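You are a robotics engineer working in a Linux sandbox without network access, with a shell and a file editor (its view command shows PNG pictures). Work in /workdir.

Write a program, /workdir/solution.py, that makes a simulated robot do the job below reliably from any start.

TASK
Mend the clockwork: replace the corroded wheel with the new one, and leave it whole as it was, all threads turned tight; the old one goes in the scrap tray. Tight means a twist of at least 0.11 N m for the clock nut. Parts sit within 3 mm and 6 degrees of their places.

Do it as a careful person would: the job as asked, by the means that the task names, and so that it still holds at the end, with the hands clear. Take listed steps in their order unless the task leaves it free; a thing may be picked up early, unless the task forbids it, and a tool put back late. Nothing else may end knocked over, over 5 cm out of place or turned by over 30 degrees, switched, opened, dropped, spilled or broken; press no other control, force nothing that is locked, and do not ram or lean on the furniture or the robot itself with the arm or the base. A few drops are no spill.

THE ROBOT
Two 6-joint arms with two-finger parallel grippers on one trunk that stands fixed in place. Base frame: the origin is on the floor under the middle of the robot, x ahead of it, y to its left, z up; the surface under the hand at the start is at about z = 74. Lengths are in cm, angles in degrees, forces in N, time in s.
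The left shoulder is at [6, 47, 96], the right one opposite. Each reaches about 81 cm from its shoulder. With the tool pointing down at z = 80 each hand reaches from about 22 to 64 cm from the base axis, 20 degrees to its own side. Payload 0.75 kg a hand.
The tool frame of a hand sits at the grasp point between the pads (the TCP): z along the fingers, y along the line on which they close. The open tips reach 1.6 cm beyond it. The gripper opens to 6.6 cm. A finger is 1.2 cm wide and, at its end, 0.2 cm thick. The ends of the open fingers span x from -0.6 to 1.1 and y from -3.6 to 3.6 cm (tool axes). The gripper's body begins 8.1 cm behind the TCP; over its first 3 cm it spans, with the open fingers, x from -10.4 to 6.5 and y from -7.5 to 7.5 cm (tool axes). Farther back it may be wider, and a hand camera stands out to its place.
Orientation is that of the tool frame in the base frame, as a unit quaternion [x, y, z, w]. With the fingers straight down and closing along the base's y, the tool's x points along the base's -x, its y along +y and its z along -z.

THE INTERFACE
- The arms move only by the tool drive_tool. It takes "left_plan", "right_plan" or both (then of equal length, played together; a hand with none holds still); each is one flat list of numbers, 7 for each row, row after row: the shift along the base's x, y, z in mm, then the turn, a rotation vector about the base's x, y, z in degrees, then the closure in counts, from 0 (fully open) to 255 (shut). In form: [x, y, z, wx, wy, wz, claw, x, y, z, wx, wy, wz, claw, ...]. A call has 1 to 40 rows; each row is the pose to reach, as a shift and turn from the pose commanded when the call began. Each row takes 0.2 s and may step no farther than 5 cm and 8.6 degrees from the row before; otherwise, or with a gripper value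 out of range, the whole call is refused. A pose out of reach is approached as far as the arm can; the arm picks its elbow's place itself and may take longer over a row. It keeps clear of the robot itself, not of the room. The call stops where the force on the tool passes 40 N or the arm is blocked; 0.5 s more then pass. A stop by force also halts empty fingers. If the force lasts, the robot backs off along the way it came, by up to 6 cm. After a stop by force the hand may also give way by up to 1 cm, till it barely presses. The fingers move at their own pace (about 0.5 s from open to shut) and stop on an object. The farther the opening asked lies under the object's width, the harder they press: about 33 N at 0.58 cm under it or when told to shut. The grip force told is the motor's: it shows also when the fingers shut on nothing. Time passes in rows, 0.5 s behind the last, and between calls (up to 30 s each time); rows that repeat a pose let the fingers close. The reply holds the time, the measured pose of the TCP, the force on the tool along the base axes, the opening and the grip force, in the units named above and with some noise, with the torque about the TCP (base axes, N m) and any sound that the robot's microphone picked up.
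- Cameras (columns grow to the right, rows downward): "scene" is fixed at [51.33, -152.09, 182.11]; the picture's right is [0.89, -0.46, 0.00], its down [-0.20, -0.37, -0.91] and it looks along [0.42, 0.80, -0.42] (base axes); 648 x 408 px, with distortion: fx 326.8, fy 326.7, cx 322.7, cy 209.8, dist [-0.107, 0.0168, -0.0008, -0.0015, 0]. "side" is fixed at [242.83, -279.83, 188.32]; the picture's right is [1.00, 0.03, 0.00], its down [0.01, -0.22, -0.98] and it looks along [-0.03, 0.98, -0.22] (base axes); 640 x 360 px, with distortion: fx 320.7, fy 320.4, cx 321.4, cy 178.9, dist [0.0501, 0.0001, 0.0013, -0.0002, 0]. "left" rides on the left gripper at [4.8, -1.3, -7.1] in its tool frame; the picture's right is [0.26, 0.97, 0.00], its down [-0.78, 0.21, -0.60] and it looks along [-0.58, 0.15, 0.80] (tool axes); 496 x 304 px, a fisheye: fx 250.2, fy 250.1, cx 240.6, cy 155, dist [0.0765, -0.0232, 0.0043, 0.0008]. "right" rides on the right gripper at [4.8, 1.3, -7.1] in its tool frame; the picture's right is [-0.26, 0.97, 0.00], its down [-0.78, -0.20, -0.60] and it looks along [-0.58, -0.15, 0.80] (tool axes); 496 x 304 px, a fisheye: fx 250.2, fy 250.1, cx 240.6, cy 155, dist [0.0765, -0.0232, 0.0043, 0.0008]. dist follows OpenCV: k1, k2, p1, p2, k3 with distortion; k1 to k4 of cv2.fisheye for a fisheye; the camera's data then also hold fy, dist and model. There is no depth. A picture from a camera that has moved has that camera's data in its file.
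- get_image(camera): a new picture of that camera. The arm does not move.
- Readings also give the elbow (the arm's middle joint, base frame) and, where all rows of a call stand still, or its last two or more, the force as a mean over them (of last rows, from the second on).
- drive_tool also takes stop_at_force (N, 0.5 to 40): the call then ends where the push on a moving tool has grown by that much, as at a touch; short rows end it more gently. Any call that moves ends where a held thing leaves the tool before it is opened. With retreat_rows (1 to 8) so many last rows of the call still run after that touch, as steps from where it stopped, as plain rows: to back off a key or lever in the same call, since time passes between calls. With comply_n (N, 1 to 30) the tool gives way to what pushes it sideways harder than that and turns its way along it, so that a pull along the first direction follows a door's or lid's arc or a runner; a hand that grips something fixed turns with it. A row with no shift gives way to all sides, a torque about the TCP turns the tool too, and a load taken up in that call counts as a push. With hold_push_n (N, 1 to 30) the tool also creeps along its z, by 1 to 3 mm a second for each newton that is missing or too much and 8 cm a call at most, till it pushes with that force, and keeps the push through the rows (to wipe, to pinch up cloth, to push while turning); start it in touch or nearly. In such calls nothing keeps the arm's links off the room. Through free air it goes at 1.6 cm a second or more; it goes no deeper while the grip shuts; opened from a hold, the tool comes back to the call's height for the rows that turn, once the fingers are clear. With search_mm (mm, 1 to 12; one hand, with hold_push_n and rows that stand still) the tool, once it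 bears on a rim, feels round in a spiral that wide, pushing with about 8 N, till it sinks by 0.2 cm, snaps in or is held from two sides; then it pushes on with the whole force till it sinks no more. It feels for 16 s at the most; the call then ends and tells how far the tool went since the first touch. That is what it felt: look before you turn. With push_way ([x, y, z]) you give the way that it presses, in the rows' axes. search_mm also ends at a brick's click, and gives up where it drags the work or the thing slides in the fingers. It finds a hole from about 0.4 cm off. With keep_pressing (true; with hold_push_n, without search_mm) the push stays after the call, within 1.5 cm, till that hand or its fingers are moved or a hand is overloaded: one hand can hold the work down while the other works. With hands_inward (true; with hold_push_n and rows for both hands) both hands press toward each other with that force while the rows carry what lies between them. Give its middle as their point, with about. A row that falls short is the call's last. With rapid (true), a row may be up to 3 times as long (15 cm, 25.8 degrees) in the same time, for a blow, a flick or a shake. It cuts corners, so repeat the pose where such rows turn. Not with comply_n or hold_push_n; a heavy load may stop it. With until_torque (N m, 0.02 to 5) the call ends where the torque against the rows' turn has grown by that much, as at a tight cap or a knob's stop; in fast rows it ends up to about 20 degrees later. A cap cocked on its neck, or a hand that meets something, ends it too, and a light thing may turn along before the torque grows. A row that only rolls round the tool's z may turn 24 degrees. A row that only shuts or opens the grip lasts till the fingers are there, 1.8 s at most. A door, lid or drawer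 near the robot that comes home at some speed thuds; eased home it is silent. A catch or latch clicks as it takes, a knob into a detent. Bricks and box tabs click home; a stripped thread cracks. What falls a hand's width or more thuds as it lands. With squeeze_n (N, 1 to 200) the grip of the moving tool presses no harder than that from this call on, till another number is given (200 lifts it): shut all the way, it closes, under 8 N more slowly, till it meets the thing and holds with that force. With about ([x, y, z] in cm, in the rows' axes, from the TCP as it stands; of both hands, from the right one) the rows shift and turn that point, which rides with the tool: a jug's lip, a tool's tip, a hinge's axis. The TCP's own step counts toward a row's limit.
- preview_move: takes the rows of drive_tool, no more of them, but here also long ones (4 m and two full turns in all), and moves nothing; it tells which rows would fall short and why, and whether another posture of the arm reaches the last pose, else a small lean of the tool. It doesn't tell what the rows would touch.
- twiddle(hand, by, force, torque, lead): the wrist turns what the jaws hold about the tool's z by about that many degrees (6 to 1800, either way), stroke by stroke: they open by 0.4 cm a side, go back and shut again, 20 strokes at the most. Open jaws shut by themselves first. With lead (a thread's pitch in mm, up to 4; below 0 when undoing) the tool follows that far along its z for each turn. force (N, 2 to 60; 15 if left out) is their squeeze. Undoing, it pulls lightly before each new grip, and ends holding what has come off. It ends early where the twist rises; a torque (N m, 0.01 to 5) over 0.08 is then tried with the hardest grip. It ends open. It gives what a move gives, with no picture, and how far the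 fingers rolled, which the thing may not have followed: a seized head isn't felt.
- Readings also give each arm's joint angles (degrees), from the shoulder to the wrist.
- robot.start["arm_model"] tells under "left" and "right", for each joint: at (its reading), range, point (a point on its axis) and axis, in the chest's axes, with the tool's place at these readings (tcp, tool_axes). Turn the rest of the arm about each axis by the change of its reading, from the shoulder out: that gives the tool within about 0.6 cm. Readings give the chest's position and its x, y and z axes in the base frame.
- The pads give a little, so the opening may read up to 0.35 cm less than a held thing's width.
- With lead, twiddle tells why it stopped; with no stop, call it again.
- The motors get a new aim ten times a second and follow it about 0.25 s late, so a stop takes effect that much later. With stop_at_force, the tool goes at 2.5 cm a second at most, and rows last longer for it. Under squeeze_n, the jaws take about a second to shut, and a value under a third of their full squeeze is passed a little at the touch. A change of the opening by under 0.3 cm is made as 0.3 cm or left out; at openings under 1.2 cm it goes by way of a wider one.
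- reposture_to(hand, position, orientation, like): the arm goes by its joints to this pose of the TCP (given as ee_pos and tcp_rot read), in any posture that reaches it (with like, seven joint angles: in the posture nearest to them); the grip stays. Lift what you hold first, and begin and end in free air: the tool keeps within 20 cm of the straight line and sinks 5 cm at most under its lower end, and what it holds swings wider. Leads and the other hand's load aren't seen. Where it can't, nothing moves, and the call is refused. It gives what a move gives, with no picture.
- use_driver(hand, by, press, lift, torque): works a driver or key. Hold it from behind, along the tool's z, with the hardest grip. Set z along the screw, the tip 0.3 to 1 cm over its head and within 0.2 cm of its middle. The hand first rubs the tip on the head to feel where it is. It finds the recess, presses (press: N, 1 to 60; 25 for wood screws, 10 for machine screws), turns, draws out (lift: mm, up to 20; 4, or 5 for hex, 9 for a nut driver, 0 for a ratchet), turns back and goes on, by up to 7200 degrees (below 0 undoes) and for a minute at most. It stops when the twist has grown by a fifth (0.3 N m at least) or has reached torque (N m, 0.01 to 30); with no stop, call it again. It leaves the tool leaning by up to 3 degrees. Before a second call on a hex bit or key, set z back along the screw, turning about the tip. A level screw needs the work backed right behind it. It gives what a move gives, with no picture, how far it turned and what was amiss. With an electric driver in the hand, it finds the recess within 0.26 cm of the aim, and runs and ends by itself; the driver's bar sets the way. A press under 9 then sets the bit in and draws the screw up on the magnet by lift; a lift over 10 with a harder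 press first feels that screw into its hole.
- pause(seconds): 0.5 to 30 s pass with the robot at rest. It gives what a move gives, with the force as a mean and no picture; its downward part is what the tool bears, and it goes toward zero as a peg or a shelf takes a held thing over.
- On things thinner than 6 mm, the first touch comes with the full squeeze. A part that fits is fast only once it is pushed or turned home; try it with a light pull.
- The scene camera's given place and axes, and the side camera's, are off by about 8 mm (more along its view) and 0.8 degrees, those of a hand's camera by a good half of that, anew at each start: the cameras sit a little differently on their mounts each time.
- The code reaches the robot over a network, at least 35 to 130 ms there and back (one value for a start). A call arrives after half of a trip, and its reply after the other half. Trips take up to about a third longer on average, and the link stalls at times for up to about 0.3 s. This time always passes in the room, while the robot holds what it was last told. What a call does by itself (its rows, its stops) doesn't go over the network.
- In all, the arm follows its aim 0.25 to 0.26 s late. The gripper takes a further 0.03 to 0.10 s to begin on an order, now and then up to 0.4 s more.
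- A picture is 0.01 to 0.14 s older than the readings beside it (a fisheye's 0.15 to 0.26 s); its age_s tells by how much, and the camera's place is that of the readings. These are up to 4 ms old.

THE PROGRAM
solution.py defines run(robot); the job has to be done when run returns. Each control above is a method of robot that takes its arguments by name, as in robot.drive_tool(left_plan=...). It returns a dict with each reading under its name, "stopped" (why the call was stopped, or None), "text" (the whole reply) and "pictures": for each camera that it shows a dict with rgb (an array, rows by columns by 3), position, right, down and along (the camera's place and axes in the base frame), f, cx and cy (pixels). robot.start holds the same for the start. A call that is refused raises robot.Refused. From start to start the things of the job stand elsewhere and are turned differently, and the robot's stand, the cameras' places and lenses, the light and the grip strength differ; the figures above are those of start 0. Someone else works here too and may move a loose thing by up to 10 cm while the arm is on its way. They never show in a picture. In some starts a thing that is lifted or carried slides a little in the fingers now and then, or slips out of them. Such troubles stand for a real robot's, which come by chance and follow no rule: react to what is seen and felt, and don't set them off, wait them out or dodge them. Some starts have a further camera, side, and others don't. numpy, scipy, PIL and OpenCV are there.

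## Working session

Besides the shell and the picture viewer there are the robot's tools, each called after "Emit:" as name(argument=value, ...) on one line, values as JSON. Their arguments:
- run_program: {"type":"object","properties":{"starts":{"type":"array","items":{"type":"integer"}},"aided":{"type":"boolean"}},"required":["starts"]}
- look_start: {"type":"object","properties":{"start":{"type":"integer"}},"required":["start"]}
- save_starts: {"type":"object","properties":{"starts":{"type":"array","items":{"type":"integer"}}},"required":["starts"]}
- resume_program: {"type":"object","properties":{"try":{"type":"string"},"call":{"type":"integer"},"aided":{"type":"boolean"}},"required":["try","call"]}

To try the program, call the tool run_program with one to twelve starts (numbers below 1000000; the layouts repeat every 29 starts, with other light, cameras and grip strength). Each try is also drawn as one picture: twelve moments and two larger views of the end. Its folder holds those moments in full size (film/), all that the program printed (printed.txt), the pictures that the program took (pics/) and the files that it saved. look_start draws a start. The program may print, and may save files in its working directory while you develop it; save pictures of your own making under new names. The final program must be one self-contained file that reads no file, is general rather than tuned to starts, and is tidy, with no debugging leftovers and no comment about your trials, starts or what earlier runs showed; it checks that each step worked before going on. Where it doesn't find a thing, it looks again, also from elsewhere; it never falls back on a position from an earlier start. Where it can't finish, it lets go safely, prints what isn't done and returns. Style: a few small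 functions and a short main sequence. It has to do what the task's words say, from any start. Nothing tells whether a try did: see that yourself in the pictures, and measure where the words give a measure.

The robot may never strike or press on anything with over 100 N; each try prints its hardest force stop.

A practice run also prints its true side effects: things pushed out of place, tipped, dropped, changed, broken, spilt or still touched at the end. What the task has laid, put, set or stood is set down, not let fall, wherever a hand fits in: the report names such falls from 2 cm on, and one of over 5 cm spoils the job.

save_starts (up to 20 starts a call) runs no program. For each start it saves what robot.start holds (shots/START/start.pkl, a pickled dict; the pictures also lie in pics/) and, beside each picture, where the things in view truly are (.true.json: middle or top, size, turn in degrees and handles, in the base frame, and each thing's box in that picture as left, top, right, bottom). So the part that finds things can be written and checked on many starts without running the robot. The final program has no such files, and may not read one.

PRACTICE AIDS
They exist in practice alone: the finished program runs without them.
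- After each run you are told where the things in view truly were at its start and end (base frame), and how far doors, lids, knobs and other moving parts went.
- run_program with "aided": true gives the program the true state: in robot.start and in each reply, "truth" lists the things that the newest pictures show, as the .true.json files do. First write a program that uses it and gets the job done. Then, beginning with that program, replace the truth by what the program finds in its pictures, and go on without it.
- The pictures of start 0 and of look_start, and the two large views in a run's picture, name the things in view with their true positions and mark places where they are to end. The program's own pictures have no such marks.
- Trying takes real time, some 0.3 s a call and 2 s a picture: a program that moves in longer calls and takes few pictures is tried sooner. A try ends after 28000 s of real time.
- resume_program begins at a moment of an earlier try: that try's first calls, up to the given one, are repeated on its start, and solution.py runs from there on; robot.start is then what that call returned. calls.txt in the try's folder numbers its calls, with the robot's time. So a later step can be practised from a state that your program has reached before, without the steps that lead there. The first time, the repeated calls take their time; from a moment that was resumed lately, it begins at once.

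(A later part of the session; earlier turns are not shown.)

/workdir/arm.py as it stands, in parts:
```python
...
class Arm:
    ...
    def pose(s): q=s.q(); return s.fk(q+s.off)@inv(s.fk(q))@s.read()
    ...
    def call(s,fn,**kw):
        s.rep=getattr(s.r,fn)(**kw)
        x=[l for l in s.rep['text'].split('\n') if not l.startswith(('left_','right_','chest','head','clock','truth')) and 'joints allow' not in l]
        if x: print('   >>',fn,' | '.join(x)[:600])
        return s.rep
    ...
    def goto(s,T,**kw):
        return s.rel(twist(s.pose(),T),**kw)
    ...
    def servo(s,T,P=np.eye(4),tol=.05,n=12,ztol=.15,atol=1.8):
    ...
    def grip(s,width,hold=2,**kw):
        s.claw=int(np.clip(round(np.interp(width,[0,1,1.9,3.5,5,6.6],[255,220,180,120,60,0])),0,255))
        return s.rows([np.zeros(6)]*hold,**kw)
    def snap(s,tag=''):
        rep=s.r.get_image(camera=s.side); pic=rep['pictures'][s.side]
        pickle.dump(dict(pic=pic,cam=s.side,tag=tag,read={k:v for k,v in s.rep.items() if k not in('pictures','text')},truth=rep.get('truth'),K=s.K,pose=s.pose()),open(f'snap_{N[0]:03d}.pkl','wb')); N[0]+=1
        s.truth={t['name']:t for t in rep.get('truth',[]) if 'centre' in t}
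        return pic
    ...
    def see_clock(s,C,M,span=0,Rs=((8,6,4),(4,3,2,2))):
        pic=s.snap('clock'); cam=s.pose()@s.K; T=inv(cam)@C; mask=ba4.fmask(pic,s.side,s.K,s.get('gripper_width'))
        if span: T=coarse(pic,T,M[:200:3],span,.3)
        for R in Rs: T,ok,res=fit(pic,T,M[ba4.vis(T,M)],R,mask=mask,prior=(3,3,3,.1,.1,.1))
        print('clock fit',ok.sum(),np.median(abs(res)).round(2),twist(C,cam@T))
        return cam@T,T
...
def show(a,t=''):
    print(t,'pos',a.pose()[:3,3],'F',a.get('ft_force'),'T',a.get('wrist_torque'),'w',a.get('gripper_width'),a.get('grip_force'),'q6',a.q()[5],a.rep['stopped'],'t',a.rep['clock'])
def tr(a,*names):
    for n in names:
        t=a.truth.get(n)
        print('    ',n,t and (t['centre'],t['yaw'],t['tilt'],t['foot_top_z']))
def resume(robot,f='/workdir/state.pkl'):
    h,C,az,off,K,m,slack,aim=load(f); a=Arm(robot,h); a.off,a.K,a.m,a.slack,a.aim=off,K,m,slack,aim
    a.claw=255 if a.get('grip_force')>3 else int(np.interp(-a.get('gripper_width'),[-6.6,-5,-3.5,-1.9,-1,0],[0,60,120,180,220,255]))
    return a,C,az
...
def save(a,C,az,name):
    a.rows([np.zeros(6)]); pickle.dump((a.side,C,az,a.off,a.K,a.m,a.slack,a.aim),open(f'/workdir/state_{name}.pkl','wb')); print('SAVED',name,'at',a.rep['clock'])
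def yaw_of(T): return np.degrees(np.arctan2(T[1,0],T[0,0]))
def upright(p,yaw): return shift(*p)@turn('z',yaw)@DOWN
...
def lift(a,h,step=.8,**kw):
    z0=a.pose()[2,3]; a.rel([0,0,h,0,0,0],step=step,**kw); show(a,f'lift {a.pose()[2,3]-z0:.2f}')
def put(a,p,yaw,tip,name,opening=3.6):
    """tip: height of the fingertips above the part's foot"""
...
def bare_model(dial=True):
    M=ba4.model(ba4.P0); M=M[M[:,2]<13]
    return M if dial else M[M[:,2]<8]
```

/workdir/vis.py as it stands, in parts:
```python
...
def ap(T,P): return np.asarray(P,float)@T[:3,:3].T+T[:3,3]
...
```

```bash
cd /workdir; cat vis.py; cat ba2.py ba3.py ba4.py; cat solution.py; cat sm.py
```

```text
import numpy as np, cv2, pickle, glob
from scipy.spatial.transform import Rotation as Rot
def project(pic,P):
    P=np.asarray(P,float)
    r=np.hypot(P[...,0],P[...,1])+1e-12; th=np.arctan2(r,P[...,2]); k=pic['dist']; t2=th*th
    s=th*(1+t2*(k[0]+t2*(k[1]+t2*(k[2]+t2*k[3]))))/r
    return np.stack([pic['cx']+pic['f']*s*P[...,0],pic['cy']+pic['fy']*s*P[...,1]],-1)
def rays(pic,uv):
    uv=np.asarray(uv,float)
    x=(uv[...,0]-pic['cx'])/pic['f']; y=(uv[...,1]-pic['cy'])/pic['fy']; d=np.hypot(x,y)+1e-12; th=d.copy(); k=pic['dist']
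    for i in range(12):
        t2=th*th; th=d/(1+t2*(k[0]+t2*(k[1]+t2*(k[2]+t2*k[3]))))
    return np.stack([np.sin(th)*x/d,np.sin(th)*y/d,np.cos(th)],-1)
def T_of(R,p):
    T=np.eye(4); T[:3,:3]=R.as_matrix() if isinstance(R,Rot) else R; T[:3,3]=p; return T
def camT(pic):
    return T_of(Rot.from_matrix(np.array([pic['right'],pic['down'],pic['along']]).T),pic['position'])
def ap(T,P): return np.asarray(P,float)@T[:3,:3].T+T[:3,3]
inv=np.linalg.inv
def dT(x): return T_of(Rot.from_rotvec(x[3:]),x[:3])
def ortho(pic,T,z,half=12,ppc=30,c=(0,0)):
    """T: object->cam"""
    g=(np.arange(2*half*ppc)+.5)/ppc-half
    X,Y=np.meshgrid(g+c[0],-g+c[1])
    uv=project(pic,ap(T,np.stack([X,Y,0*X+z],-1))).astype(np.float32)
    return cv2.remap(pic['rgb'],uv[...,0],uv[...,1],cv2.INTER_CUBIC)
def load(f): return pickle.load(open(f,'rb'))
from scipy.ndimage import gaussian_filter1d
from scipy.optimize import least_squares
WHITE=np.array([0,0,1.]); BRASS=np.array([1.,0,-1]); LIGHT=np.ones(3)/3
def circle(c,r,w,n=60,a0=0,a1=360):
    a=np.radians(np.linspace(a0,a1,n,endpoint=False)); u=np.stack([np.cos(a),np.sin(a),0*a],1)
    return np.hstack([np.array(c)+r*u,np.stack([-u[:,1],u[:,0],0*a],1),np.tile(w,(n,1))])
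def line(p,q,w,n=20):
    p,q=np.array(p,float),np.array(q,float); t=(np.arange(n)[:,None]+.5)/n
    return np.hstack([p+t*(q-p),np.tile((q-p)/np.linalg.norm(q-p),(n,1)),np.tile(w,(n,1))])
def normals(pic,T,M):
    uv=project(pic,ap(T,M[:,:3])); t=project(pic,ap(T,M[:,:3]+.01*M[:,3:6]))-uv
    t/=np.linalg.norm(t,axis=1,keepdims=True)+1e-12
    return uv,np.stack([-t[:,1],t[:,0]],1)   # outward for ccw seen from above
def sample(img,uv):
    uv=uv.astype(np.float32)
    return cv2.remap(img,uv[...,0],uv[...,1],cv2.INTER_CUBIC,borderMode=cv2.BORDER_REPLICATE)
def edges(pic,T,M,R,mask=None,minc=5):
    img=pic['rgb'].astype(np.float32)
    uv,n=normals(pic,T,M)
    s=np.arange(-R-2,R+2.01,.5); tt=np.stack([n[:,1],-n[:,0]],1)
    pts=uv[:,None]+s[None,:,None]*n[:,None]
    prof=sum(sample(img,pts+k*tt[:,None]) for k in(-1,0,1))/3
    g=-gaussian_filter1d(np.einsum('ijk,ik->ij',prof,M[:,6:9]),1.2,axis=1,order=1)*2
    pk=(g[:,1:-1]>=g[:,:-2])&(g[:,1:-1]>g[:,2:])&(abs(s[1:-1])<=R)
    k=np.argmax(np.where(pk,g[:,1:-1]*np.exp(-.5*(s[1:-1]/R)**2),0),1)+1; i=np.arange(len(M))
    a,b,c=g[i,k-1],g[i,k],g[i,k+1]
    off=s[k]+.25*(a-c)/np.minimum(a-2*b+c,-1e-6)
    H,W=img.shape[:2]
    ok=pk[i,k-1]&(b>minc)&(uv[:,0]>3)&(uv[:,0]<W-4)&(uv[:,1]>3)&(uv[:,1]<H-4)
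    if mask is not None:
        q=np.clip(uv.round().astype(int),0,[W-1,H-1]); ok&=~mask[q[:,1],q[:,0]]
    return uv+off[:,None]*n,n,ok,b
def draw(pic,T,M,ok=None,sc=3,im=None,col=(0,0,255)):
    if im is None: im=cv2.resize(pic['rgb'][...,::-1],None,fx=sc,fy=sc,interpolation=cv2.INTER_CUBIC)
    uv=project(pic,ap(T,M[:,:3]))
    for k,p in enumerate(uv):
        if abs(p).max()<2000: cv2.circle(im,tuple(int(x) for x in ((p+.5)*sc-.5)*16),18,col if ok is None or ok[k] else (255,255,0),-1,cv2.LINE_AA,4)
    return im
def coarse(pic,T,M,span=2.0,step=.1):
    img=cv2.GaussianBlur(pic['rgb'].astype(np.float32),(0,0),1.0)
    best=(-1,None); g=np.arange(-span,span+.01,step)
    for dx in g:
        for dy in g:
            T2=T@dT(np.array([dx,dy,0,0,0,0])); uv,n=normals(pic,T2,M)
            v=((sample(img,(uv-1.5*n)[None])-sample(img,(uv+1.5*n)[None]))[0]*M[:,6:9]).sum(1)
            sc=np.clip(v,-40,40).sum()
            if sc>best[0]: best=(sc,T2)
    return best[1]
def fit(pic,T,M,Rs=(6,4,3,2,2),mask=None,prior=(1,1,1,.05,.05,.05)):
    T0=T
    x=np.zeros(6)
    for R in Rs:
        q,n,ok,b=edges(pic,T0@dT(x),M,R,mask)
        f=lambda x:np.r_[((project(pic,ap(T0@dT(x),M[ok,:3]))-q[ok])*n[ok]).sum(1),.5*x/prior]
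        r=least_squares(f,x,loss='cauchy',f_scale=max(.3,R/6)); x=r.x
    res=r.fun[:-6]
    return T0@dT(x),ok,res
def plane_view(pic,T,o,ex,ey,xr,yr,ppc,grid=True):
    xs=np.arange(xr[0],xr[1],1/ppc); ys=np.arange(yr[1],yr[0],-1/ppc)
    X,Y=np.meshgrid(xs,ys)
    P=np.array(o)+X[...,None]*np.array(ex)+Y[...,None]*np.array(ey)
    uv=project(pic,ap(T,P)).astype(np.float32)
    im=cv2.remap(pic['rgb'],uv[...,0],uv[...,1],cv2.INTER_CUBIC)[...,::-1].copy()
    if grid:
        ov=im.copy()
        for x in np.arange(np.ceil(xr[0]),xr[1]):
            u=int(round((x-xr[0])*ppc)); cv2.line(ov,(u,0),(u,len(ys)),(0,0,255)); cv2.putText(im,f'{x:g}',(u+2,len(ys)-4),0,.45,(0,0,255));cv2.putText(ov,f'{x:g}',(u+2,len(ys)-4),0,.45,(0,0,255))
        for y in np.arange(np.ceil(yr[0]),yr[1]):
            v=int(round((yr[1]-y)*ppc)); cv2.line(ov,(0,v),(len(xs),v),(0,0,255)); cv2.putText(im,f'{y:g}',(2,v-2),0,.45,(0,0,255)); cv2.putText(ov,f'{y:g}',(2,v-2),0,.45,(0,0,255))
        im=cv2.addWeighted(im,.6,ov,.4,0)
    return im
def side_view(pic,T,c,xr,zr,ppc):
    cam=inv(T)[:3,3]; d=np.array([c[0],c[1],0])-cam; d[2]=0; d/=np.linalg.norm(d)
    return plane_view(pic,T,(c[0],c[1],0),(d[1],-d[0],0),(0,0,1),xr,zr,ppc)
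def jacobian(model,angles):
    T=np.eye(4); cols=[]
    for at,p,a,q in zip(model['at'],model['point'],model['axis'],angles):
        if not any(a): continue
        cols.append((ap(T,p),T[:3,:3]@a))
        R=Rot.from_rotvec(np.array(a)*(q-at),degrees=True); T=T@T_of(R,p-R.apply(p))
    tcp=ap(T,model['tcp'])
    return np.array([np.r_[np.radians(np.cross(a,tcp-p)),a] for p,a in cols]).T
def plot(series,out,W=900,H=260):
    ims=[]
    for name,xs,ys in series:
        im=np.full((H,W,3),255,np.uint8); xs=np.array(xs,float); ys=np.atleast_2d(ys)
        x0,x1,y0,y1=xs.min(),xs.max(),ys.min(),ys.max()
        for k,y in enumerate(ys):
            pts=np.stack([20+(xs-x0)/(x1-x0+1e-9)*(W-40),H-15-(y-y0)/(y1-y0+1e-9)*(H-40)],1).astype(np.int32)
            c=[(255,0,0),(0,0,255),(0,150,0),(0,0,0)][k%4]; cv2.polylines(im,[pts],False,c,1,cv2.LINE_AA)
            for p in pts: cv2.circle(im,tuple(map(int,p)),2,c,-1)
        cv2.putText(im,f'{name} y {y0:.2f}..{y1:.2f} x {x0:.2f}..{x1:.2f}',(5,14),0,.5,(0,0,0)); ims.append(im)
    from mont import mont
    mont(ims,out,2,1,['']*len(ims))
def fk(model,angles):
    T=np.eye(4)
    for at,p,a,q in zip(model['at'],model['point'],model['axis'],angles):
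        R=Rot.from_rotvec(np.array(a)*(q-at),degrees=True); T=T@T_of(R,p-R.apply(p))
    return T_of(np.eye(3),[0,0,96])@T@T_of(Rot.from_matrix(np.array(model['tool_axes']).T),model['tcp'])
def readT(r,h): return T_of(Rot.from_quat(r[h+'_tcp_rot']),r[h+'_ee_pos'])
def twist(A,B): return np.r_[B[:3,3]-A[:3,3],Rot.from_matrix(B[:3,:3]@A[:3,:3].T).as_rotvec(degrees=True)]
from vis import *
from mont import mont
def mount(h):
    sg=1 if h=='right' else -1
    al=np.array([-.577,-.1525*sg,.8024]); r=np.array([-.256*sg,.9667,0]); dn=np.cross(al,r)
    return T_of(Rot.from_matrix(np.array([r,dn,al]).T),[4.75,1.3*sg,-7.1])
def fmodel(P,w):
    L=[]
    for s in (1,-1):
        y=s*(w/2+P['g'])
        A0=(P['xa'],y,P['za']); A1=(P['xa']-P['ka']*5,y,P['za']-5)
        B0=(P['xb'],y,P['zb'])
        D0=np.array((P['xd'],s*(w/2+P['yd']),1.6)); D1=D0+3.0*np.array((P['kdx'],s*P['kdy'],-1))
        for k,(p,q,n) in enumerate(((np.array(A0)*.95+.05*np.array(A1),A1,30),(np.array(B0)*.8+.2*np.array(A0),np.array(A0)*.8+.2*np.array(B0),6),(D1,D0*.95+.05*D1,24))):
            if s>0 and k<2 and w<3.2: continue
            L.append(line(p,q,-LIGHT,n) if s>0 else line(q,p,-LIGHT,n))
    return np.vstack(L)
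P0=dict(g=0.,xa=-.45,za=1.6,ka=.28,xb=.6,zb=1.6,xd=.6,yd=.2,kdx=.28,kdy=.25)
if __name__=='__main__':
    d=load('runs/004_start3/snap_012.pkl'); pic=d['pic']; K=mount('right')
    # back-project a few corners on the inner faces
    for uv,y in (((152,124),-3.3),((159,142),-3.3),((133,300),-3.3),((314,84),3.3),((316,105),3.3),((400,300),3.3)):
        r=K[:3,:3]@rays(pic,uv); print(uv,(K[:3,3]+r*(y-K[1,3])/r[1]).round(2))
    ims=[]
    for n in (12,13,14,15):
        d=load(f'runs/004_start3/snap_{n:03d}.pkl')
        ims.append(draw(d['pic'],inv(K),fmodel(P0,d['read']['right_gripper_width']),None,2))
    mont(ims,'v/m1.png',2,1)
from vis import *
from mont import mont
from ba2 import mount
from scipy.sparse import lil_matrix
def fmodel(P,w,h='right'):
    L=[]
    for s in (1,-1):
        near=(s>0)==(h=='right')
        y=s*(w/2*P['sw']+P['g'])
        A0=np.array((P['xa'],y,P['za'])); A1=A0+(-P['ka']*6,s*P['ga'],-6)
        B0=np.array((P['xb'],y,P['zb']))
        D0=np.array((P['xd'],y+s*P['yd'],P['zb'])); D1=D0+4.0*np.array((P['kdx'],s*P['kdy'],-1))
        for k,(p,q,n) in enumerate(((A0*.97+.03*A1,A1,30),(B0*.75+.25*A0,A0*.8+.2*B0,8),(D1,D0*.97+.03*D1,24))):
            if near and k<2 and w<3.2: continue
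            L.append(line(p,q,-LIGHT,n) if s>0 else line(q,p,-LIGHT,n))
    return np.vstack(L)
P0=dict(g=0.,sw=1.,ga=0.,xa=-.3,za=1.6,ka=.2,xb=.6,zb=1.6,xd=.6,yd=.1,kdx=.28,kdy=.25)
def fcoarse(pic,T,M):
    img=cv2.GaussianBlur(pic['rgb'].astype(np.float32),(0,0),1.5)
    g=np.arange(-.9,.91,.1); S=np.stack(np.meshgrid(g,g,g[::2]),-1).reshape(-1,3)
    uv,n=normals(pic,T,M)
    U=project(pic,ap(T,M[:,:3])[None]+S[:,None])
    a=sample(img,U-2.5*n).mean(-1); b=sample(img,U+2.5*n).mean(-1)
    sc=np.clip((b-a)/(b+a),-.3,.3).sum(1)
    return dT(np.r_[S[sc.argmax()],0,0,0])@T
if __name__=='__main__':
    G=[('right',[(d['pic'],d['read']['right_gripper_width']) for d in [load(f'runs/004_start3/snap_{n:03d}.pkl') for n in (12,13,14,15,16,18)]])]
    for s in range(29):
        d=load(f'shots/{s}/start.pkl')
        for h in('left','right'): G.append((h,[(d['pictures'][h],d[h+'_gripper_width'])]))
    P=dict(P0); X=[]
    for h,ims in G:
        T=fcoarse(ims[0][0],inv(mount(h)),fmodel(P,ims[0][1],h))
        E=inv(mount(h))@inv(T); X.append(np.r_[E[:3,3],0,0,0])
    X=np.array(X)
    free=['g','ga','xa','za','ka','xb','xd','yd','kdx','kdy']
    P.update(ga=.2)
    for R in (10,7,5,3,2):
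        obs=[[edges(pic,inv(mount(h)@dT(x)),fmodel(P,w,h),R)[:3] for pic,w in ims] for (h,ims),x in zip(G,X)]
        def f(v):
            Q=dict(P); Q.update(zip(free,v[:len(free)])); X=v[len(free):].reshape(-1,6); out=[]
            for (h,ims),x,ob in zip(G,X,obs):
                T=inv(mount(h)@dT(x))
                out.append(np.concatenate([((project(pic,ap(T,fmodel(Q,w,h)[ok,:3]))-q[ok])*n[ok]).sum(1) for (pic,w),(q,n,ok) in zip(ims,ob)]+[.2*x/[.3,.3,.3,.006,.006,.006]]))
            return out
        v=np.r_[[P[k] for k in free],X.ravel()]; o=f(v); N=sum(map(len,o)); S=lil_matrix((N,len(v)),dtype=int); S[:,:len(free)]=1; i=0
        for k,a in enumerate(o): S[i:i+len(a),len(free)+6*k:len(free)+6*k+6]=1; i+=len(a)
        from scipy.optimize._numdiff import approx_derivative
        for it in range(6):
            r=np.concatenate(f(v)); J=approx_derivative(lambda v:np.concatenate(f(v)),v,method='2-point',sparsity=S).toarray()
            w=1/np.sqrt(1+(r/max(.3,R/8))**2); i=0
            for a in o: i+=len(a); w[i-6:i]=1
            w[:len(o[0])]*=3; A=np.eye(len(v))[:len(free)]*10; v=v-np.linalg.lstsq(np.vstack([J*w[:,None],A]),np.r_[r*w,10*(v[:len(free)]-[P0[k] for k in free])],rcond=None)[0]
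        P.update(zip(free,v[:len(free)])); X=v[len(free):].reshape(-1,6)
        print({k:round(float(v),3) for k,v in P.items()},np.median(abs(r)))
    X2=X*[1,1,1,57.3,57.3,57.3]
    print(X2[0].round(2),X2[8].round(2)); print(X2[1::2].mean(0).round(2),X2[2::2].mean(0).round(2),X2.std(0).round(2)); print(np.linalg.norm(X[:,:3],axis=1).round(2))
    print([round(float(np.median(abs(a))),2) for a in f(v)])
    pickle.dump((P,X),open('ba3.pkl','wb'))
    mont([draw(G[k][1][j][0],inv(mount(G[k][0])@dT(X[k])),fmodel(P,G[k][1][j][1],G[k][0]),obs[k][j][2],2) for k,j in ((0,0),(0,3),(1,0),(4,0))],'v/m1.png',2,1)
from vis import *
import ba3
from ba2 import mount
from mont import mont
np.set_printoptions(suppress=True,linewidth=170)
FP,FX=load('/workdir/ba3.pkl')
P0=dict(ro=7.75,ri=5.1,half=9.62,zp=6.48,sx=8.32,zs=6.65,rs=.375,znut=13.75,rh=.229,er=.74,ez=9.55,erad=8.6)
def model(P):
    L=[circle((0,0,9.7),P['ro'],WHITE,120),circle((0,0,9.7),P['ri'],-WHITE,80)]
    h=P['half']; cs=[(h,-h),(h,h),(-h,h),(-h,-h)]
    for i in range(4):
        L.append(line((*cs[i],P['zp']),(*cs[(i+1)%4],P['zp']),-BRASS,40))
        L.append(circle((*(np.sign(cs[i])*P['sx']),P['zs']),P['rs'],LIGHT,12))
    L.append(circle((0,0,P['znut']),P['rh'],BRASS*-1,12))
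    for a in (90,215,325):
        L.append(circle((P['erad']*np.cos(np.radians(a)),P['erad']*np.sin(np.radians(a)),P['ez']),P['er'],BRASS,16,a-110,a+110))
    return np.vstack(L)
def vis(T,M):
    c=inv(T)[:3,3]; t=(9.6-M[:,2])/(c[2]-M[:,2]); X=M[:,:3]+t[:,None]*(c-M[:,:3])
    t2=(8.8-M[:,2])/(c[2]-M[:,2]); X2=M[:,:3]+t2[:,None]*(c-M[:,:3])
    ok=~((M[:,2]<8)&((np.hypot(X[:,0],X[:,1])<8.2)|(np.hypot(X2[:,0],X2[:,1])<8.2)))
    out=np.stack([M[:,4],-M[:,3]],1); facing=((c-M[:,:3])[:,:2]*out).sum(1)>0
    return ok&~(facing&(M[:,6]>0.9))
def fmask(pic,h,K,w):
    m=np.zeros((304,496),np.uint8)
    for s in (1,-1):
        pts=[]
        for z,x0,x1,y0,y1 in ((1.6,-.35,.66,0,.2),(-3,-2,1.6,.46,2.25),(-4.6,-2.6,2.6,.6,3.)):
            pts+=[(x,s*(w/2+y),z) for x in (x0,x1) for y in (y0,y1)]
        pts+=[(x,s*(w/2+y),-6.3) for x in (-2,2.6) for y in (.7,3.4)]
        uv=project(pic,ap(inv(K),pts)); cv2.fillConvexPoly(m,cv2.convexHull(uv.astype(np.int32)),1)
    return cv2.dilate(m,np.ones((7,7)))>0
if __name__=='__main__':
    M=model(P0); D={}
    for st in (16,12,5,3):
        s0=load(f'shots/{st}/start.pkl'); ds=[load(f) for f in sorted(glob.glob(f'runs/006_start{st}/snap*.pkl'))]; h=ds[0]['cam']
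        t=[t for t in ds[0]['truth'] if t['name']=='clock movement'][0]
        C=T_of(Rot.from_euler('z',t['yaw'],degrees=True),[*t['centre'][:2],74]); K=mount(h)@dT(FX[1+2*st+(h=='right')]); out=[]; ims=[]
        for d in ds:
            Tr=readT(d['read'],h); pic=d['pic']; mask=fmask(pic,h,K,6.6)
            T=coarse(pic,inv(Tr@K)@C,M[:200:3],3,.3)
            for Rs in ((10,8,6,4),(4,3,2,2)): Mv=M[vis(T,M)]; T,ok,res=fit(pic,T,Mv,Rs,mask=mask,prior=(3,3,3,.1,.1,.1))
            E=C@inv(K@T); print(st,d['tag'],twist(Tr,E).round(2),ok.sum(),np.median(abs(res)).round(2))
            out.append((d,T,mask)); im=draw(pic,T,Mv,ok,1); im[mask]//=2; ims.append(im)
        D[st]=(h,C,K,s0['arm_model'][h],out)
        if st==12: mont(ims,'v/m1.png',4,1)
    pickle.dump(D,open('ba4.pkl','wb'))
import sys,time; sys.path.insert(0,'/workdir')
from arm import *
def run(robot):
    T={t['name']:t for t in robot.start['truth'] if 'centre' in t}
    t=T['clock movement']; C=shift(*t['centre'][:2],74)@turn('z',t['yaw'])
    h,o,sg=('left','right',1) if C[1,3]>0 else ('right','left',-1)
    b=Arm(robot,o); b.rel([-5,-sg*25,3,0,0,0])
    a=Arm(robot,h); a.calibrate_mount(); a.grip(6.6)
    M=ba4.model(ba4.P0)
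    C,az=calibrate(a,C,M)
    a.grip(3.4)
    a.servo(upright(ap(C,[0,0,17]),az),tol=.3,ztol=.3); C,_=a.see_clock(C,M)
    for k in range(7):
        if k: a.grip(3.4,2)
        roll(a,a.q()[5]-165); a.servo(upright(ap(C,[0,0,14.35+k*.073]),tool_yaw(a)),tol=.15,ztol=.15)
        a.grip(0,3,squeeze_n=25)
        roll(a,330,.05); show(a,'turned')
    a.grip(3.4,2); roll(a,a.q()[5]); a.servo(upright(ap(C,[0,0,14.75]),tool_yaw(a)),tol=.1,ztol=.1); a.snap('nut pre'); a.grip(0,3)
    save(a,C,az,'loose')
    lift(a,3.5); a.snap('nut held'); tr(a,'clock nut','minute hand','clock movement'); lift(a,2)
    put(a,(46,-50),0,.35,'clock nut'); save(a,C,az,'nut')
    M=bare_model(); y=yaw_of(C)+90
    for name,tip,foot,spot in (('minute hand',11.65,11.3,(39,-54)),('hour hand',10.55,10.2,(31,-50))):
        a.goto(upright(ap(C,[0,0,20]),y)); a.servo(upright(ap(C,[0,0,17.5]),y),tol=.3,ztol=.3); C,_=a.see_clock(C,M)
        a.grip(3.2); a.servo(upright(ap(C,[0,0,tip+1.6]),y),tol=.08,ztol=.08); a.snap(name+' pre'); a.grip(0,3); show(a,'grip'); a.snap(name+' gripped'); tr(a,name)
        for k in range(4): lift(a,.6)
        lift(a,4); a.snap(name+' held'); tr(a,name,'clock movement','hour wheel'); lift(a,2)
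        put(a,spot,0,tip-foot,name); save(a,C,az,name[:4])
    a.goto(upright(ap(C,[0,0,20]),y)); a.servo(upright(ap(C,[0,0,17.5]),y),tol=.3,ztol=.3); C,_=a.see_clock(C,M); save(a,C,az,'hands')
import sys,pickle,cv2
from mont import mont
run=sys.argv[1]; cols=int(sys.argv[2]); sc=float(sys.argv[3]); flip='f' in sys.argv
ns=[int(a) for a in sys.argv[4:] if a!='f']
ds=[pickle.load(open(f'{run}/snap_{n:03d}.pkl','rb')) for n in ns]
mont([(d['pic']['rgb'][::-1,::-1,::-1] if flip else d['pic']['rgb'][...,::-1]).copy() for d in ds],'v/m1.png',cols,sc,[f"{n} {d['tag']}" for n,d in zip(ns,ds)])
```

```bash
cd /workdir; ls runs runs/016_start3 | head -80; tail -5 runs/016_start3/calls.txt; cat shots/3/pics/*scene.true.json | head -c 5000; cat mont.py
```

```text
runs:
003_start3
004_start3
005_start16
005_start3
006_start12
006_start16
006_start3
006_start5
007_start3
008_start3
009_start3
010_start3
011_start3
012_start3
013_start3
014_start3
015_start3
016_start3

runs/016_start3:
calls.txt
film
film.png
pics
printed.txt
snap_000.pkl
snap_001.pkl
snap_002.pkl
snap_003.pkl
snap_004.pkl
snap_005.pkl
snap_006.pkl
snap_007.pkl
snap_008.pkl
snap_009.pkl
snap_010.pkl
snap_011.pkl
snap_012.pkl
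snap_013.pkl
snap_014.pkl
snap_015.pkl
snap_016.pkl
snap_017.pkl
snap_018.pkl
snap_019.pkl
snap_020.pkl
snap_021.pkl
snap_022.pkl
snap_023.pkl
snap_024.pkl
snap_025.pkl
snap_026.pkl
snap_027.pkl
snap_028.pkl
snap_029.pkl
solution.py
147 206.3 s drive_tool
148 210.1 s drive_tool
149 211.1 s drive_tool
150 211.2 s get_image
151 212.0 s drive_tool
{"time_s": 0.0, "things": [{"name": "clock movement", "centre": [43.0, -9.1, 80.8], "size": [22.0, 22.0, 13.6], "yaw": -108.0, "tilt": 0, "foot_top_z": [74.0, 87.6], "box": [309, 209, 402, 296]}, {"name": "hour wheel", "centre": [43.0, -9.1, 83.3], "size": [6.4, 6.5, 3.6], "yaw": -108.0, "tilt": 0, "foot_top_z": [81.5, 85.1], "box": [347, 228, 372, 249]}, {"name": "new wheel", "centre": [37.1, 14.3, 74.9], "size": [5.9, 6.1, 1.7], "yaw": -37.0, "tilt": 0, "foot_top_z": [74.0, 75.7], "box": [264, 261, 287, 281]}, {"name": "dial ring", "centre": [43.6, -9.3, 83.2], "size": [16.0, 17.6, 0.9], "yaw": -108.0, "tilt": 0, "foot_top_z": [82.8, 83.7], "box": [327, 210, 390, 260]}, {"name": "minute hand", "centre": [46.1, -10.1, 85.8], "size": [1.8, 8.4, 1.0], "yaw": -108.0, "tilt": 0, "foot_top_z": [85.3, 86.3], "box": [358, 211, 368, 232]}, {"name": "hour hand", "centre": [45.2, -9.8, 84.7], "size": [2.1, 6.8, 1.0], "yaw": -108.0, "tilt": 0, "foot_top_z": [84.2, 85.2], "box": [357, 219, 366, 236]}, {"name": "clock nut", "centre": [43.0, -9.1, 87.1], "size": [2.1, 2.2, 1.5], "yaw": -108.0, "tilt": 0, "foot_top_z": [86.3, 87.8], "box": [358, 220, 366, 229]}, {"name": "corroded wheel", "centre": [41.1, -5.4, 81.7], "size": [5.9, 6.1, 1.7], "yaw": -108.0, "tilt": 0, "foot_top_z": [80.8, 82.5], "box": [336, 236, 358, 254]}, {"name": "scrap tray", "top": [52.0, -36.0, 74.4], "size": [12.4, 10.4], "yaw": -90.0}, {"name": "scrap tray", "centre":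 [52.0, -36.0, 75.2], "size": [13.0, 11.0, 2.4], "yaw": -90.0, "tilt": 0, "foot_top_z": [74.0, 76.4], "box": [418, 214, 467, 245]}]}import sys,cv2,numpy as np
def mont(files,out,cols,scale=1.0,labels=None):
    ims=[cv2.imread(f) if isinstance(f,str) else f for f in files]
    ims=[cv2.resize(i,None,fx=scale,fy=scale,interpolation=cv2.INTER_CUBIC if scale>1 else cv2.INTER_AREA) for i in ims]
    h=max(i.shape[0] for i in ims); w=max(i.shape[1] for i in ims)
    rows=(len(ims)+cols-1)//cols
    M=np.zeros((rows*h,cols*w,3),np.uint8)
    for k,i in enumerate(ims):
        M[k//cols*h:k//cols*h+i.shape[0],k%cols*w:k%cols*w+i.shape[1]]=i
        lab=labels[k] if labels else (files[k][-28:] if isinstance(files[k],str) else str(k))
        cv2.putText(M,lab,(k%cols*w+3,k//cols*h+14),0,0.45,(0,255,255),1)
    cv2.imwrite(out,M)
if __name__=='__main__':
    mont(sys.argv[4:],sys.argv[1],int(sys.argv[2]),float(sys.argv[3]))
```

View /workdir/start0/pics/000_scene.png

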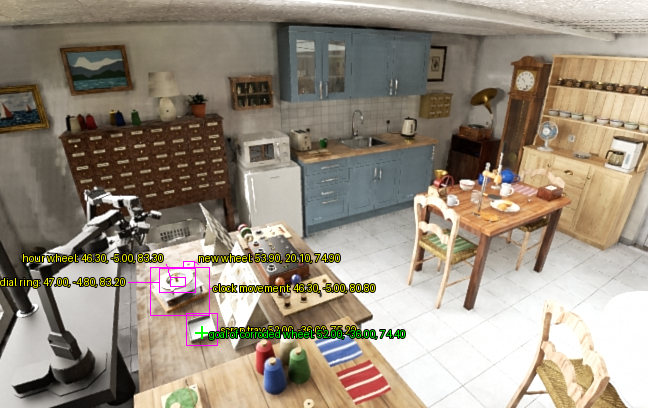

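```bash
cd /workdir; cat > solution.py <<'EOF'
import sys,time; sys.path.insert(0,'/workdir')
from arm import *
def wrap(x): return (x+180)%360-180
def pol(r,d,z): return [r*np.cos(np.radians(d)),r*np.sin(np.radians(d)),z]
def run(robot):
    a,C,az=resume(robot,'/workdir/state_hands.pkl')
    M=bare_model(); back=az+180-yaw_of(C)
    ang=min((d for d in range(0,360,5) if min(abs(wrap(d-e)) for e in (90,215,325))>=25),key=lambda d:abs(wrap(d-back)))
    y=min((yaw_of(C)+ang+s for s in (90,-90)),key=lambda y:abs(wrap(y-az+20)))
    print('ang',ang,'yaw',y,'az',az)
    a.grip(4.6)
    a.goto(upright(ap(C,pol(6.42,ang,20)),y)); a.servo(upright(ap(C,pol(6.42,ang,17.5)),y),tol=.3,ztol=.3); C,_=a.see_clock(C,M)
    a.servo(upright(ap(C,pol(6.42,ang,13)),y),tol=.15,ztol=.3); a.see_clock(C,M)
    a.servo(upright(ap(C,pol(6.42,ang,10.4)),y),tol=.08,ztol=.08); a.snap('dial pre'); a.grip(0,3,squeeze_n=25); show(a,'grip'); a.snap('dial gripped'); tr(a,'dial ring')
    for k in range(4): lift(a,.6); a.snap('dial lifting'); tr(a,'dial ring','clock movement')
    lift(a,5); a.snap('dial held'); tr(a,'dial ring','clock movement','hour wheel'); lift(a,1)
    save(a,C,az,'dialheld')
    d=a.pose()[:2,3]-C[:2,3]
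    put(a,np.array([35,-34])+d,y,0.0,'dial ring',4.6); save(a,C,az,'dial')
    M=bare_model(False); y=az
    a.grip(3.2)
    a.goto(upright(ap(C,[0,0,20]),y)); a.servo(upright(ap(C,[0,0,17.5]),y),tol=.3,ztol=.3); C,_=a.see_clock(C,M)
    a.servo(upright(ap(C,[0,0,14]),y),tol=.15,ztol=.3); a.see_clock(C,M)
    a.servo(upright(ap(C,[0,0,11.3]),y),tol=.08,ztol=.08); a.snap('hw pre'); a.grip(0,3); show(a,'grip'); a.snap('hw gripped'); tr(a,'hour wheel')
    for k in range(9): lift(a,.9); a.snap('hw lifting'); tr(a,'hour wheel','clock movement','corroded wheel')
    lift(a,2)
    put(a,(35,-34),y,2.2,'hour wheel'); save(a,C,az,'hw')
    y=yaw_of(C)+45; y=min((y,y+180),key=lambda y:abs(wrap(y-az))); P=np.array([-2.94,-2.94,0])
    a.goto(upright(ap(C,P+[0,0,20]),y)); a.servo(upright(ap(C,P+[0,0,17.5]),y),tol=.3,ztol=.3); C,_=a.see_clock(C,M)
    a.servo(upright(ap(C,P+[0,0,13]),y),tol=.15,ztol=.3); a.see_clock(C,M)
    save(a,C,az,'overold')
EOF
```

```text
(no output)
```

Emit:
resume_program(try="016_start3", call=151, aided=true)

```text
start 3: the program ran to its end; ended at 292 s after 93 calls; force stops 1, the hardest at 53 N; side effects: none; picture: runs/017_start3/film.png
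truly, at the start (base frame, cm): clock movement middle [43.0, -9.1, 80.8], turned -108.0 degrees; hour wheel middle [43.0, -9.1, 83.3], turned -108.0 degrees; new wheel middle [37.1, 14.3, 74.9], turned -37.0 degrees; dial ring middle [43.6, -9.3, 83.2], turned -108.0 degrees; minute hand middle [46.1, -10.1, 85.8], turned -108.0 degrees; hour hand middle [45.2, -9.8, 84.7], turned -108.0 degrees; clock nut middle [43.0, -9.1, 87.1], turned -108.0 degrees; corroded wheel middle [41.1, -5.4, 81.7], turned -108.0 degrees; scrap tray top [52.0, -36.0, 74.4], turned -90.0 degrees; scrap tray middle [52.0, -36.0, 75.2], turned -90.0 degrees
truly, at the end (base frame, cm): clock movement middle [43.0, -9.1, 80.8], turned -108.0 degrees; hour wheel middle [35.0, -34.6, 75.8], turned -116.0 degrees; new wheel middle [37.1, 14.3, 74.9], turned -37.0 degrees; dial ring middle [43.5, -9.8, 83.2], turned -104.0 degrees; minute hand middle [41.8, -54.0, 74.5], turned -81.0 degrees; hour hand middle [32.9, -50.5, 74.5], turned -91.0 degrees; clock nut middle [45.6, -50.7, 74.7], turned -30.0 degrees; corroded wheel middle [41.1, -5.4, 81.7], turned -108.0 degrees; scrap tray top [52.0, -36.0, 74.4], turned -90.0 degrees; scrap tray middle [52.0, -36.0, 75.2], turned -90.0 degrees; leaflet middle [71.3, -25.0, 87.3], turned -92.0 degrees
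truly, parts that move: wool winder cone turns from 0 (shut) to 360 (open) degrees: 0 at the start, 0 to 0 on the way, 0 at the end
8 93.29] F [1.0, 2.3, -3.7] T [0.06, -0.03, -0.07] w 1.44 23.0 q6 0.0 None t 267.5
   >> drive_tool stops so far: 1, the hardest at 53 N
   >> drive_tool stops so far: 1, the hardest at 53 N
   >> drive_tool stops so far: 1, the hardest at 53 N
  servo 6.8/-159/2.0 3.8/2/0.7 0.6/0/1.1
     hour wheel ([34.8, -34.6, 77.2], -115.0, 5, [75.0, 79.3])
   >> drive_tool stops so far: 1, the hardest at 53 N
  servo 0.6/-10/1.1 1.0/-1/1.0
   >> drive_tool stops so far: 1, the hardest at 53 N
down -0.24 pos [ 35.14 -33.95  78.16] F [-2.0, 0.7, 1.5] T [-0.09, 0.09, -0.08] w 1.44 22.9 q6 -23.0 None t 274.6
   >> drive_tool stops so far: 1, the hardest at 53 N
down -0.22 pos [ 35.18 -33.93  77.94] F [-2.2, -0.1, 2.6] T [-0.05, 0.0, -0.04] w 1.44 23.1 q6 -23.0 None t 275.4
   >> drive_tool stops so far: 1, the hardest at 53 N
down -0.04 pos [ 35.19 -33.93  77.9 ] F [-5.0, -0.9, 11.2] T [0.0, 0.13, -0.06] w 1.44 23.2 q6 -23.0 None t 276.1
   >> drive_tool stops so far: 1, the hardest at 53 N
down -0.13 pos [ 35.23 -33.92  77.77] F [-5.9, -0.2, 16.8] T [-0.06, 0.16, 0.0] w 1.48 22.9 q6 -23.0 None t 276.9
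   >> drive_tool stops so far: 1, the hardest at 53 N
down -0.22 pos [ 35.28 -33.89  77.55] F [-6.2, 0.4, 15.2] T [-0.09, 0.12, -0.06] w 1.48 23.2 q6 -23.0 None t 277.7
   >> drive_tool stops so far: 1, the hardest at 53 N
down -0.23 pos [ 35.32 -33.88  77.33] F [-5.2, 0.3, 16.1] T [-0.06, 0.11, -0.01] w 1.48 22.9 q6 -23.0 None t 278.5
     hour wheel ([35.0, -34.6, 75.8], -116.0, 0, [74.0, 77.6])
   >> drive_tool stops so far: 1, the hardest at 53 N
open pos [ 35.25 -33.97  76.84] F [-2.3, -1.1, 1.1] T [-0.05, 0.03, 0.03] w 3.55 0.1 q6 -23.0 None t 280.0
   >> drive_tool stops so far: 1, the hardest at 53 N
lift 4.28 pos [ 34.82 -34.09  81.12] F [-0.4, 1.0, -3.4] T [0.01, -0.08, -0.05] w 3.55 0.0 q6 -23.2 None t 282.1
     hour wheel ([35.0, -34.6, 75.8], -116.0, 0, [74.0, 77.6])
   >> drive_tool stops so far: 1, the hardest at 53 N
   >> drive_tool stops so far: 1, the hardest at 53 N
SAVED hw at 284.8
   >> drive_tool stops so far: 1, the hardest at 53 N
   >> drive_tool stops so far: 1, the hardest at 53 N
  servo 3.0/-25/2.2 2.7/-1/0.4
clock fit 78 0.1 [-0.21  0.1   0.01 -0.22 -0.07 -0.03]
   >> drive_tool stops so far: 1, the hardest at 53 N
   >> drive_tool stops so far: 1, the hardest at 53 N
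  servo 5.6/-46/0.4 2.2/-0/0.3 0.5/0/0.4
clock fit 62 0.11 [ 0.06 -0.11  0.05 -0.15  0.14 -0.04]
   >> drive_tool stops so far: 1, the hardest at 53 N
SAVED overold at 291.8
```

```bash
cd /workdir; grep -v 'stops so far' runs/017_start3/printed.txt | head -70; python3 sm.py runs/017_start3 3 1 0 2 3 5 7 8 9 11 12
```

```text
ang 350 yaw 332.2165204923423 az 45.68843417870999
  servo 3.1/-18/1.1 0.9/-1/0.2
clock fit 154 0.12 [ 0.01 -0.04  0.1   0.1  -0.19  0.05]
  servo 0.4/-45/0.2 1.2/1/0.3
clock fit 133 0.19 [-0.03 -0.05 -0.1  -0.13  0.13 -0.02]
  servo 1.3/-25/0.3 1.1/-0/0.4 0.5/1/0.5 0.1/0/0.5
grip pos [ 39.87 -14.15  84.37] F [-2.1, -3.0, -0.9] T [0.06, -0.04, -0.03] w 3.15 22.7 q6 70.8 None t 220.9
     dial ring ([43.6, -9.3, 83.3], -108.0, 0, [82.8, 83.7])
lift 0.17 pos [ 39.83 -14.18  84.54] F [-0.7, -2.7, -1.8] T [-0.12, 0.01, -0.2] w 3.15 23.2 q6 71.1 None t 222.0
     dial ring ([43.6, -9.3, 83.3], -108.0, 1, [82.7, 83.9])
     clock movement ([43.0, -9.1, 80.8], -108.0, 0, [74.0, 87.6])
lift 0.22 pos [ 39.84 -14.18  84.75] F [0.0, -1.4, -3.9] T [-0.19, -0.03, -0.19] w 3.15 23.2 q6 71.2 None t 223.1
     dial ring ([43.6, -9.3, 83.4], -108.0, 2, [82.6, 84.2])
     clock movement ([43.0, -9.1, 80.8], -108.0, 0, [74.0, 87.6])
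lift 0.14 pos [ 39.84 -14.19  84.89] F [2.4, 2.5, -5.3] T [-0.19, -0.05, -0.29] w 3.15 23.3 q6 71.2 None t 224.2
     dial ring ([43.6, -9.3, 83.5], -108.0, 2, [82.5, 84.4])
     clock movement ([43.0, -9.1, 80.8], -108.0, 0, [74.0, 87.6])
lift 0.45 pos [ 39.86 -14.16  85.34] F [4.6, 4.1, -7.1] T [-0.18, -0.04, -0.19] w 3.15 22.9 q6 71.2 None t 225.2
     dial ring ([43.6, -9.3, 83.7], -108.0, 4, [82.4, 85.1])
     clock movement ([43.0, -9.1, 80.8], -108.0, 0, [74.0, 87.6])
   >> drive_tool stopped in row 7 (right hand): the held thing left the tool; the commanded pose is now the measured one
   rebase
lift 5.01 pos [ 39.79 -14.04  90.35] F [-0.4, -0.7, 0.9] T [-0.04, 0.03, 0.0] w 0.0 18.0 q6 70.8 stopped in row 7 (right hand): the held thing left the tool; the commanded pose is now the measured one t 227.7
     dial ring ([43.5, -9.8, 83.2], -104.0, 0, [82.8, 83.7])
     clock movement ([43.0, -9.1, 80.8], -108.0, 0, [74.0, 87.6])
     hour wheel ([43.0, -9.1, 83.3], -109.0, 0, [81.5, 85.1])
lift 0.36 pos [ 39.66 -14.18  90.71] F [-1.3, -2.1, -2.1] T [0.02, -0.06, 0.02] w 0.0 18.1 q6 70.8 None t 229.0
SAVED dialheld at 229.8
  servo 7.3/-148/2.0 3.9/3/0.8 1.8/-0/1.3
     dial ring ([43.5, -9.8, 83.2], -104.0, 0, [82.8, 83.7])
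  servo 1.8/-10/1.3 1.3/-1/1.4
down -0.25 pos [ 31.85 -39.74  75.95] F [-1.5, -0.2, 1.7] T [-0.02, 0.05, -0.09] w 0.0 18.5 q6 43.0 None t 236.6
down -0.26 pos [ 31.86 -39.76  75.69] F [-1.9, 0.0, 1.2] T [0.02, 0.06, -0.12] w 0.0 17.7 q6 43.0 None t 237.4
down -0.16 pos [ 31.87 -39.76  75.53] F [-3.2, -0.7, 6.6] T [0.01, 0.08, -0.06] w 0.0 18.6 q6 43.0 None t 238.2
down -0.01 pos [ 31.88 -39.77  75.52] F [-5.4, -0.7, 16.2] T [-0.05, 0.07, -0.08] w 0.0 18.2 q6 43.0 None t 239.0
     dial ring ([43.5, -9.8, 83.2], -104.0, 0, [82.8, 83.7])
   rebase
open pos [ 31.2  -41.08  75.63] F [-1.1, -0.2, 0.6] T [-0.03, 0.04, 0.01] w 1.59 0.0 q6 42.3 stopped in row 1 (right hand): the force on the tool passed its limit at 53 N (the readings are from after the stop); the commanded pose is now the measured one t 240.0
lift 4.52 pos [ 30.97 -40.9   80.15] F [0.7, 0.2, -2.8] T [-0.01, -0.09, -0.02] w 4.66 0.1 q6 41.5 None t 242.2
     dial ring ([43.5, -9.8, 83.2], -104.0, 0, [82.8, 83.7])
SAVED dial at 244.8
  servo 3.0/-23/2.2 2.0/-1/0.5
clock fit 99 0.14 [ 0.03  0.12 -0.05 -0.18  0.27  0.02]
  servo 2.2/-37/0.5 2.7/0/0.2 1.3/1/0.6
clock fit 71 0.11 [-0.1   0.02  0.03 -0.1   0.31 -0.1 ]
  servo 1.2/-26/0.6 0.1/-1/0.3
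grip pos [42.87 -8.3  85.3 ] F [-1.8, -1.1, 2.5] T [0.07, 0.01, 0.01] w 1.44 22.9 q6 0.0 None t 254.6
     hour wheel ([43.0, -9.1, 83.3], -109.0, 0, [81.5, 85.1])
lift 0.14 pos [42.84 -8.3  85.44] F [-0.8, 0.5, -3.2] T [0.09, -0.14, 0.03] w 1.44 23.1 q6 0.0 None t 255.8
     hour wheel ([42.9, -9.1, 83.4], -110.0, 0, [81.6, 85.2])
     clock movement ([43.0, -9.1, 80.8], -108.0, 0, [74.0, 87.6])
     corroded wheel ([41.1, -5.4, 81.7], -108.0, 0, [80.8, 82.5])
lift 0.39 pos [42.81 -8.34 85.83] F [0.5, 0.6, -3.3] T [0.1, -0.11, 0.06] w 1.44 23.0 q6 0.0 None t 257.1
     hour wheel ([43.0, -9.1, 83.8], -114.0, 0, [82.0, 85.6])
     clock movement ([43.0, -9.1, 80.8], -108.0, 0, [74.0, 87.6])
     corroded wheel ([41.1, -5.4, 81.7], -108.0, 0, [80.8, 82.5])
lift 0.42 pos [42.83 -8.32 86.24] F [3.0, 2.5, -5.2] T [0.09, -0.16, 0.02] w 1.44 23.2 q6 0.0 None t 258.4
     hour wheel ([43.0, -9.1, 84.2], -114.0, 0, [82.4, 86.0])
     clock movement ([43.0, -9.1, 80.8], -108.0, 0, [74.0, 87.6])
     corroded wheel ([41.1, -5.4, 81.7], -108.0, 0, [80.8, 82.5])
lift 0.52 pos [42.82 -8.33 86.76] F [3.7, 4.7, -6.1] T [0.15, -0.12, 0.06] w 1.44 23.0 q6 0.0 None t 259.6
     hour wheel ([43.0, -9.1, 84.8], -115.0, 0, [83.0, 86.6])
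     clock movement ([43.0, -9.1, 80.8], -108.0, 0, [74.0, 87.6])
     corroded wheel ([41.1, -5.4, 81.7], -108.0, 0, [80.8, 82.5])
lift 0.88 pos [42.82 -8.32 87.64] F [4.5, 3.9, -4.7] T [0.13, -0.12, 0.02] w 1.44 23.0 q6 0.0 None t 260.9
     hour wheel ([43.0, -9.1, 85.6], -115.0, 0, [83.8, 87.5])
     clock movement ([43.0, -9.1, 80.8], -108.0, 0, [74.0, 87.6])
     corroded wheel ([41.1, -5.4, 81.7], -108.0, 0, [80.8, 82.5])
lift 0.90 pos [42.79 -8.39 88.54] F [2.6, 3.0, -4.3] T [0.16, -0.11, -0.01] w 1.44 23.6 q6 0.0 None t 262.2
     hour wheel ([42.9, -9.2, 86.5], -115.0, 3, [84.5, 88.5])
```

View /workdir/v/m1.png

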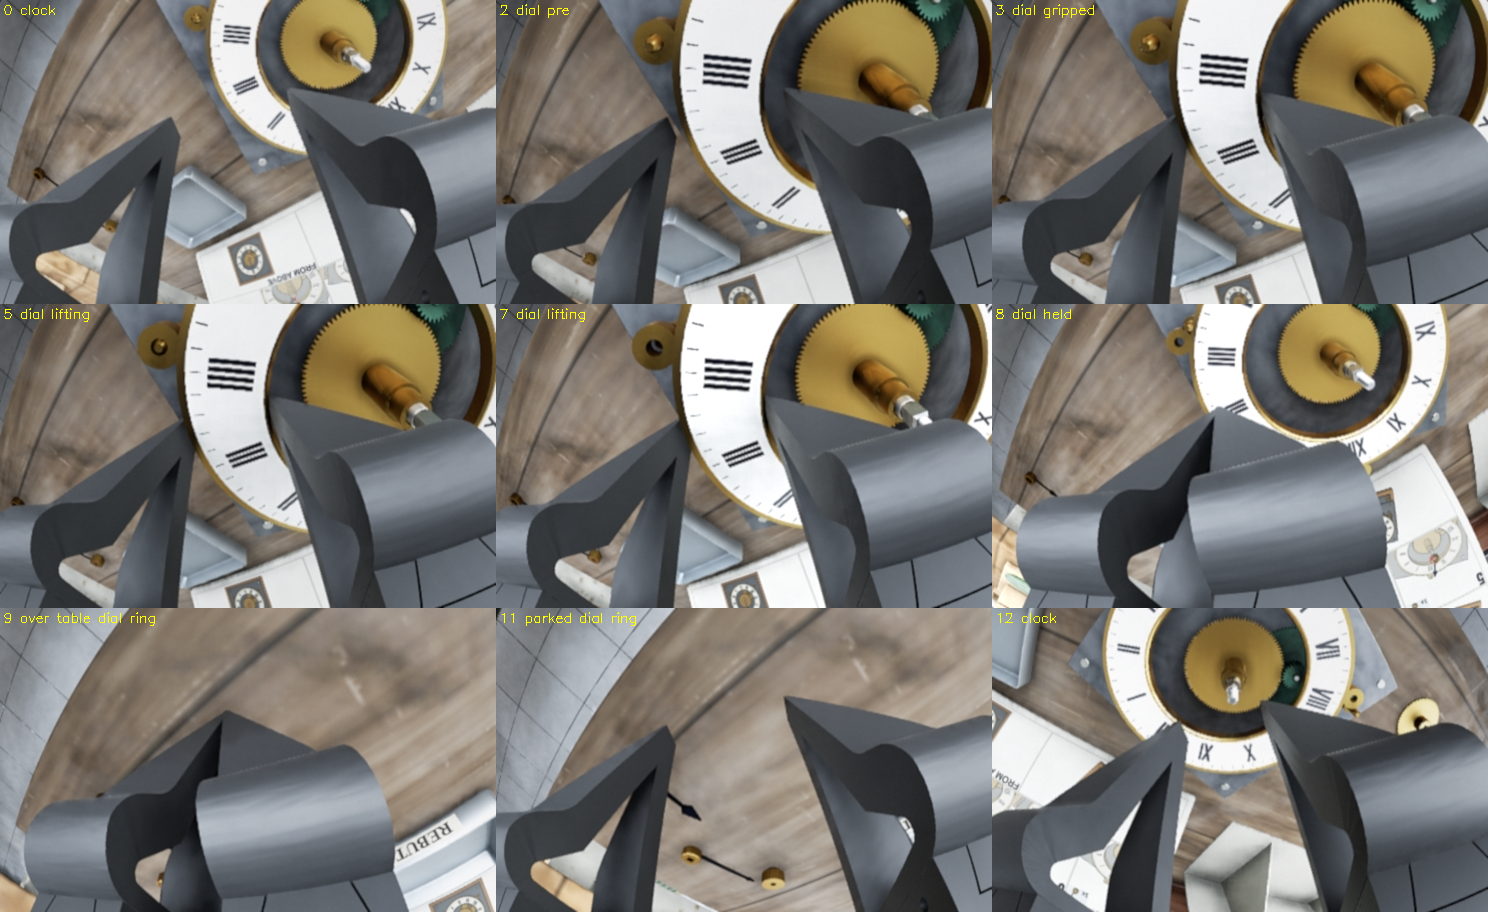

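```bash
cd /workdir; sed -i "s/and 'joints allow' not in l\]/and 'joints allow' not in l and 'stops so far' not in l]/" arm.py; cat >> arm.py <<'EOF'

def wrap(x): return (x+180)%360-180
def pol(r,d,z): return [r*np.cos(np.radians(d)),r*np.sin(np.radians(d)),z]
EOF
cat > solution.py <<'EOF'
import sys,time; sys.path.insert(0,'/workdir')
from arm import *
def run(robot):
    a,C,az=resume(robot,'/workdir/state_hands.pkl')
    M=bare_model(); back=az+180-yaw_of(C)
    ang=350
    y=min((yaw_of(C)+ang+s for s in (90,-90)),key=lambda y:abs(wrap(y-az+20)))
    a.grip(4.6)
    a.goto(upright(ap(C,pol(6.42,ang,20)),y)); a.servo(upright(ap(C,pol(6.42,ang,17.5)),y),tol=.3,ztol=.3); C,_=a.see_clock(C,M)
    a.servo(upright(ap(C,pol(6.42,ang,9.4)),y),tol=.1,ztol=.1); a.snap('dial pre'); a.grip(0,3,squeeze_n=200); show(a,'grip'); a.snap('dial gripped'); tr(a,'dial ring')
    for k in range(5): lift(a,.6); a.snap('dial lifting'); tr(a,'dial ring','clock movement')
    lift(a,1.5); a.snap('dial held'); tr(a,'dial ring','clock movement','hour wheel')
    a.call('pause',seconds=2); show(a); a.snap('dial held'); tr(a,'dial ring')
    save(a,C,az,'dialheld')
EOF
```

```text
(no output)
```

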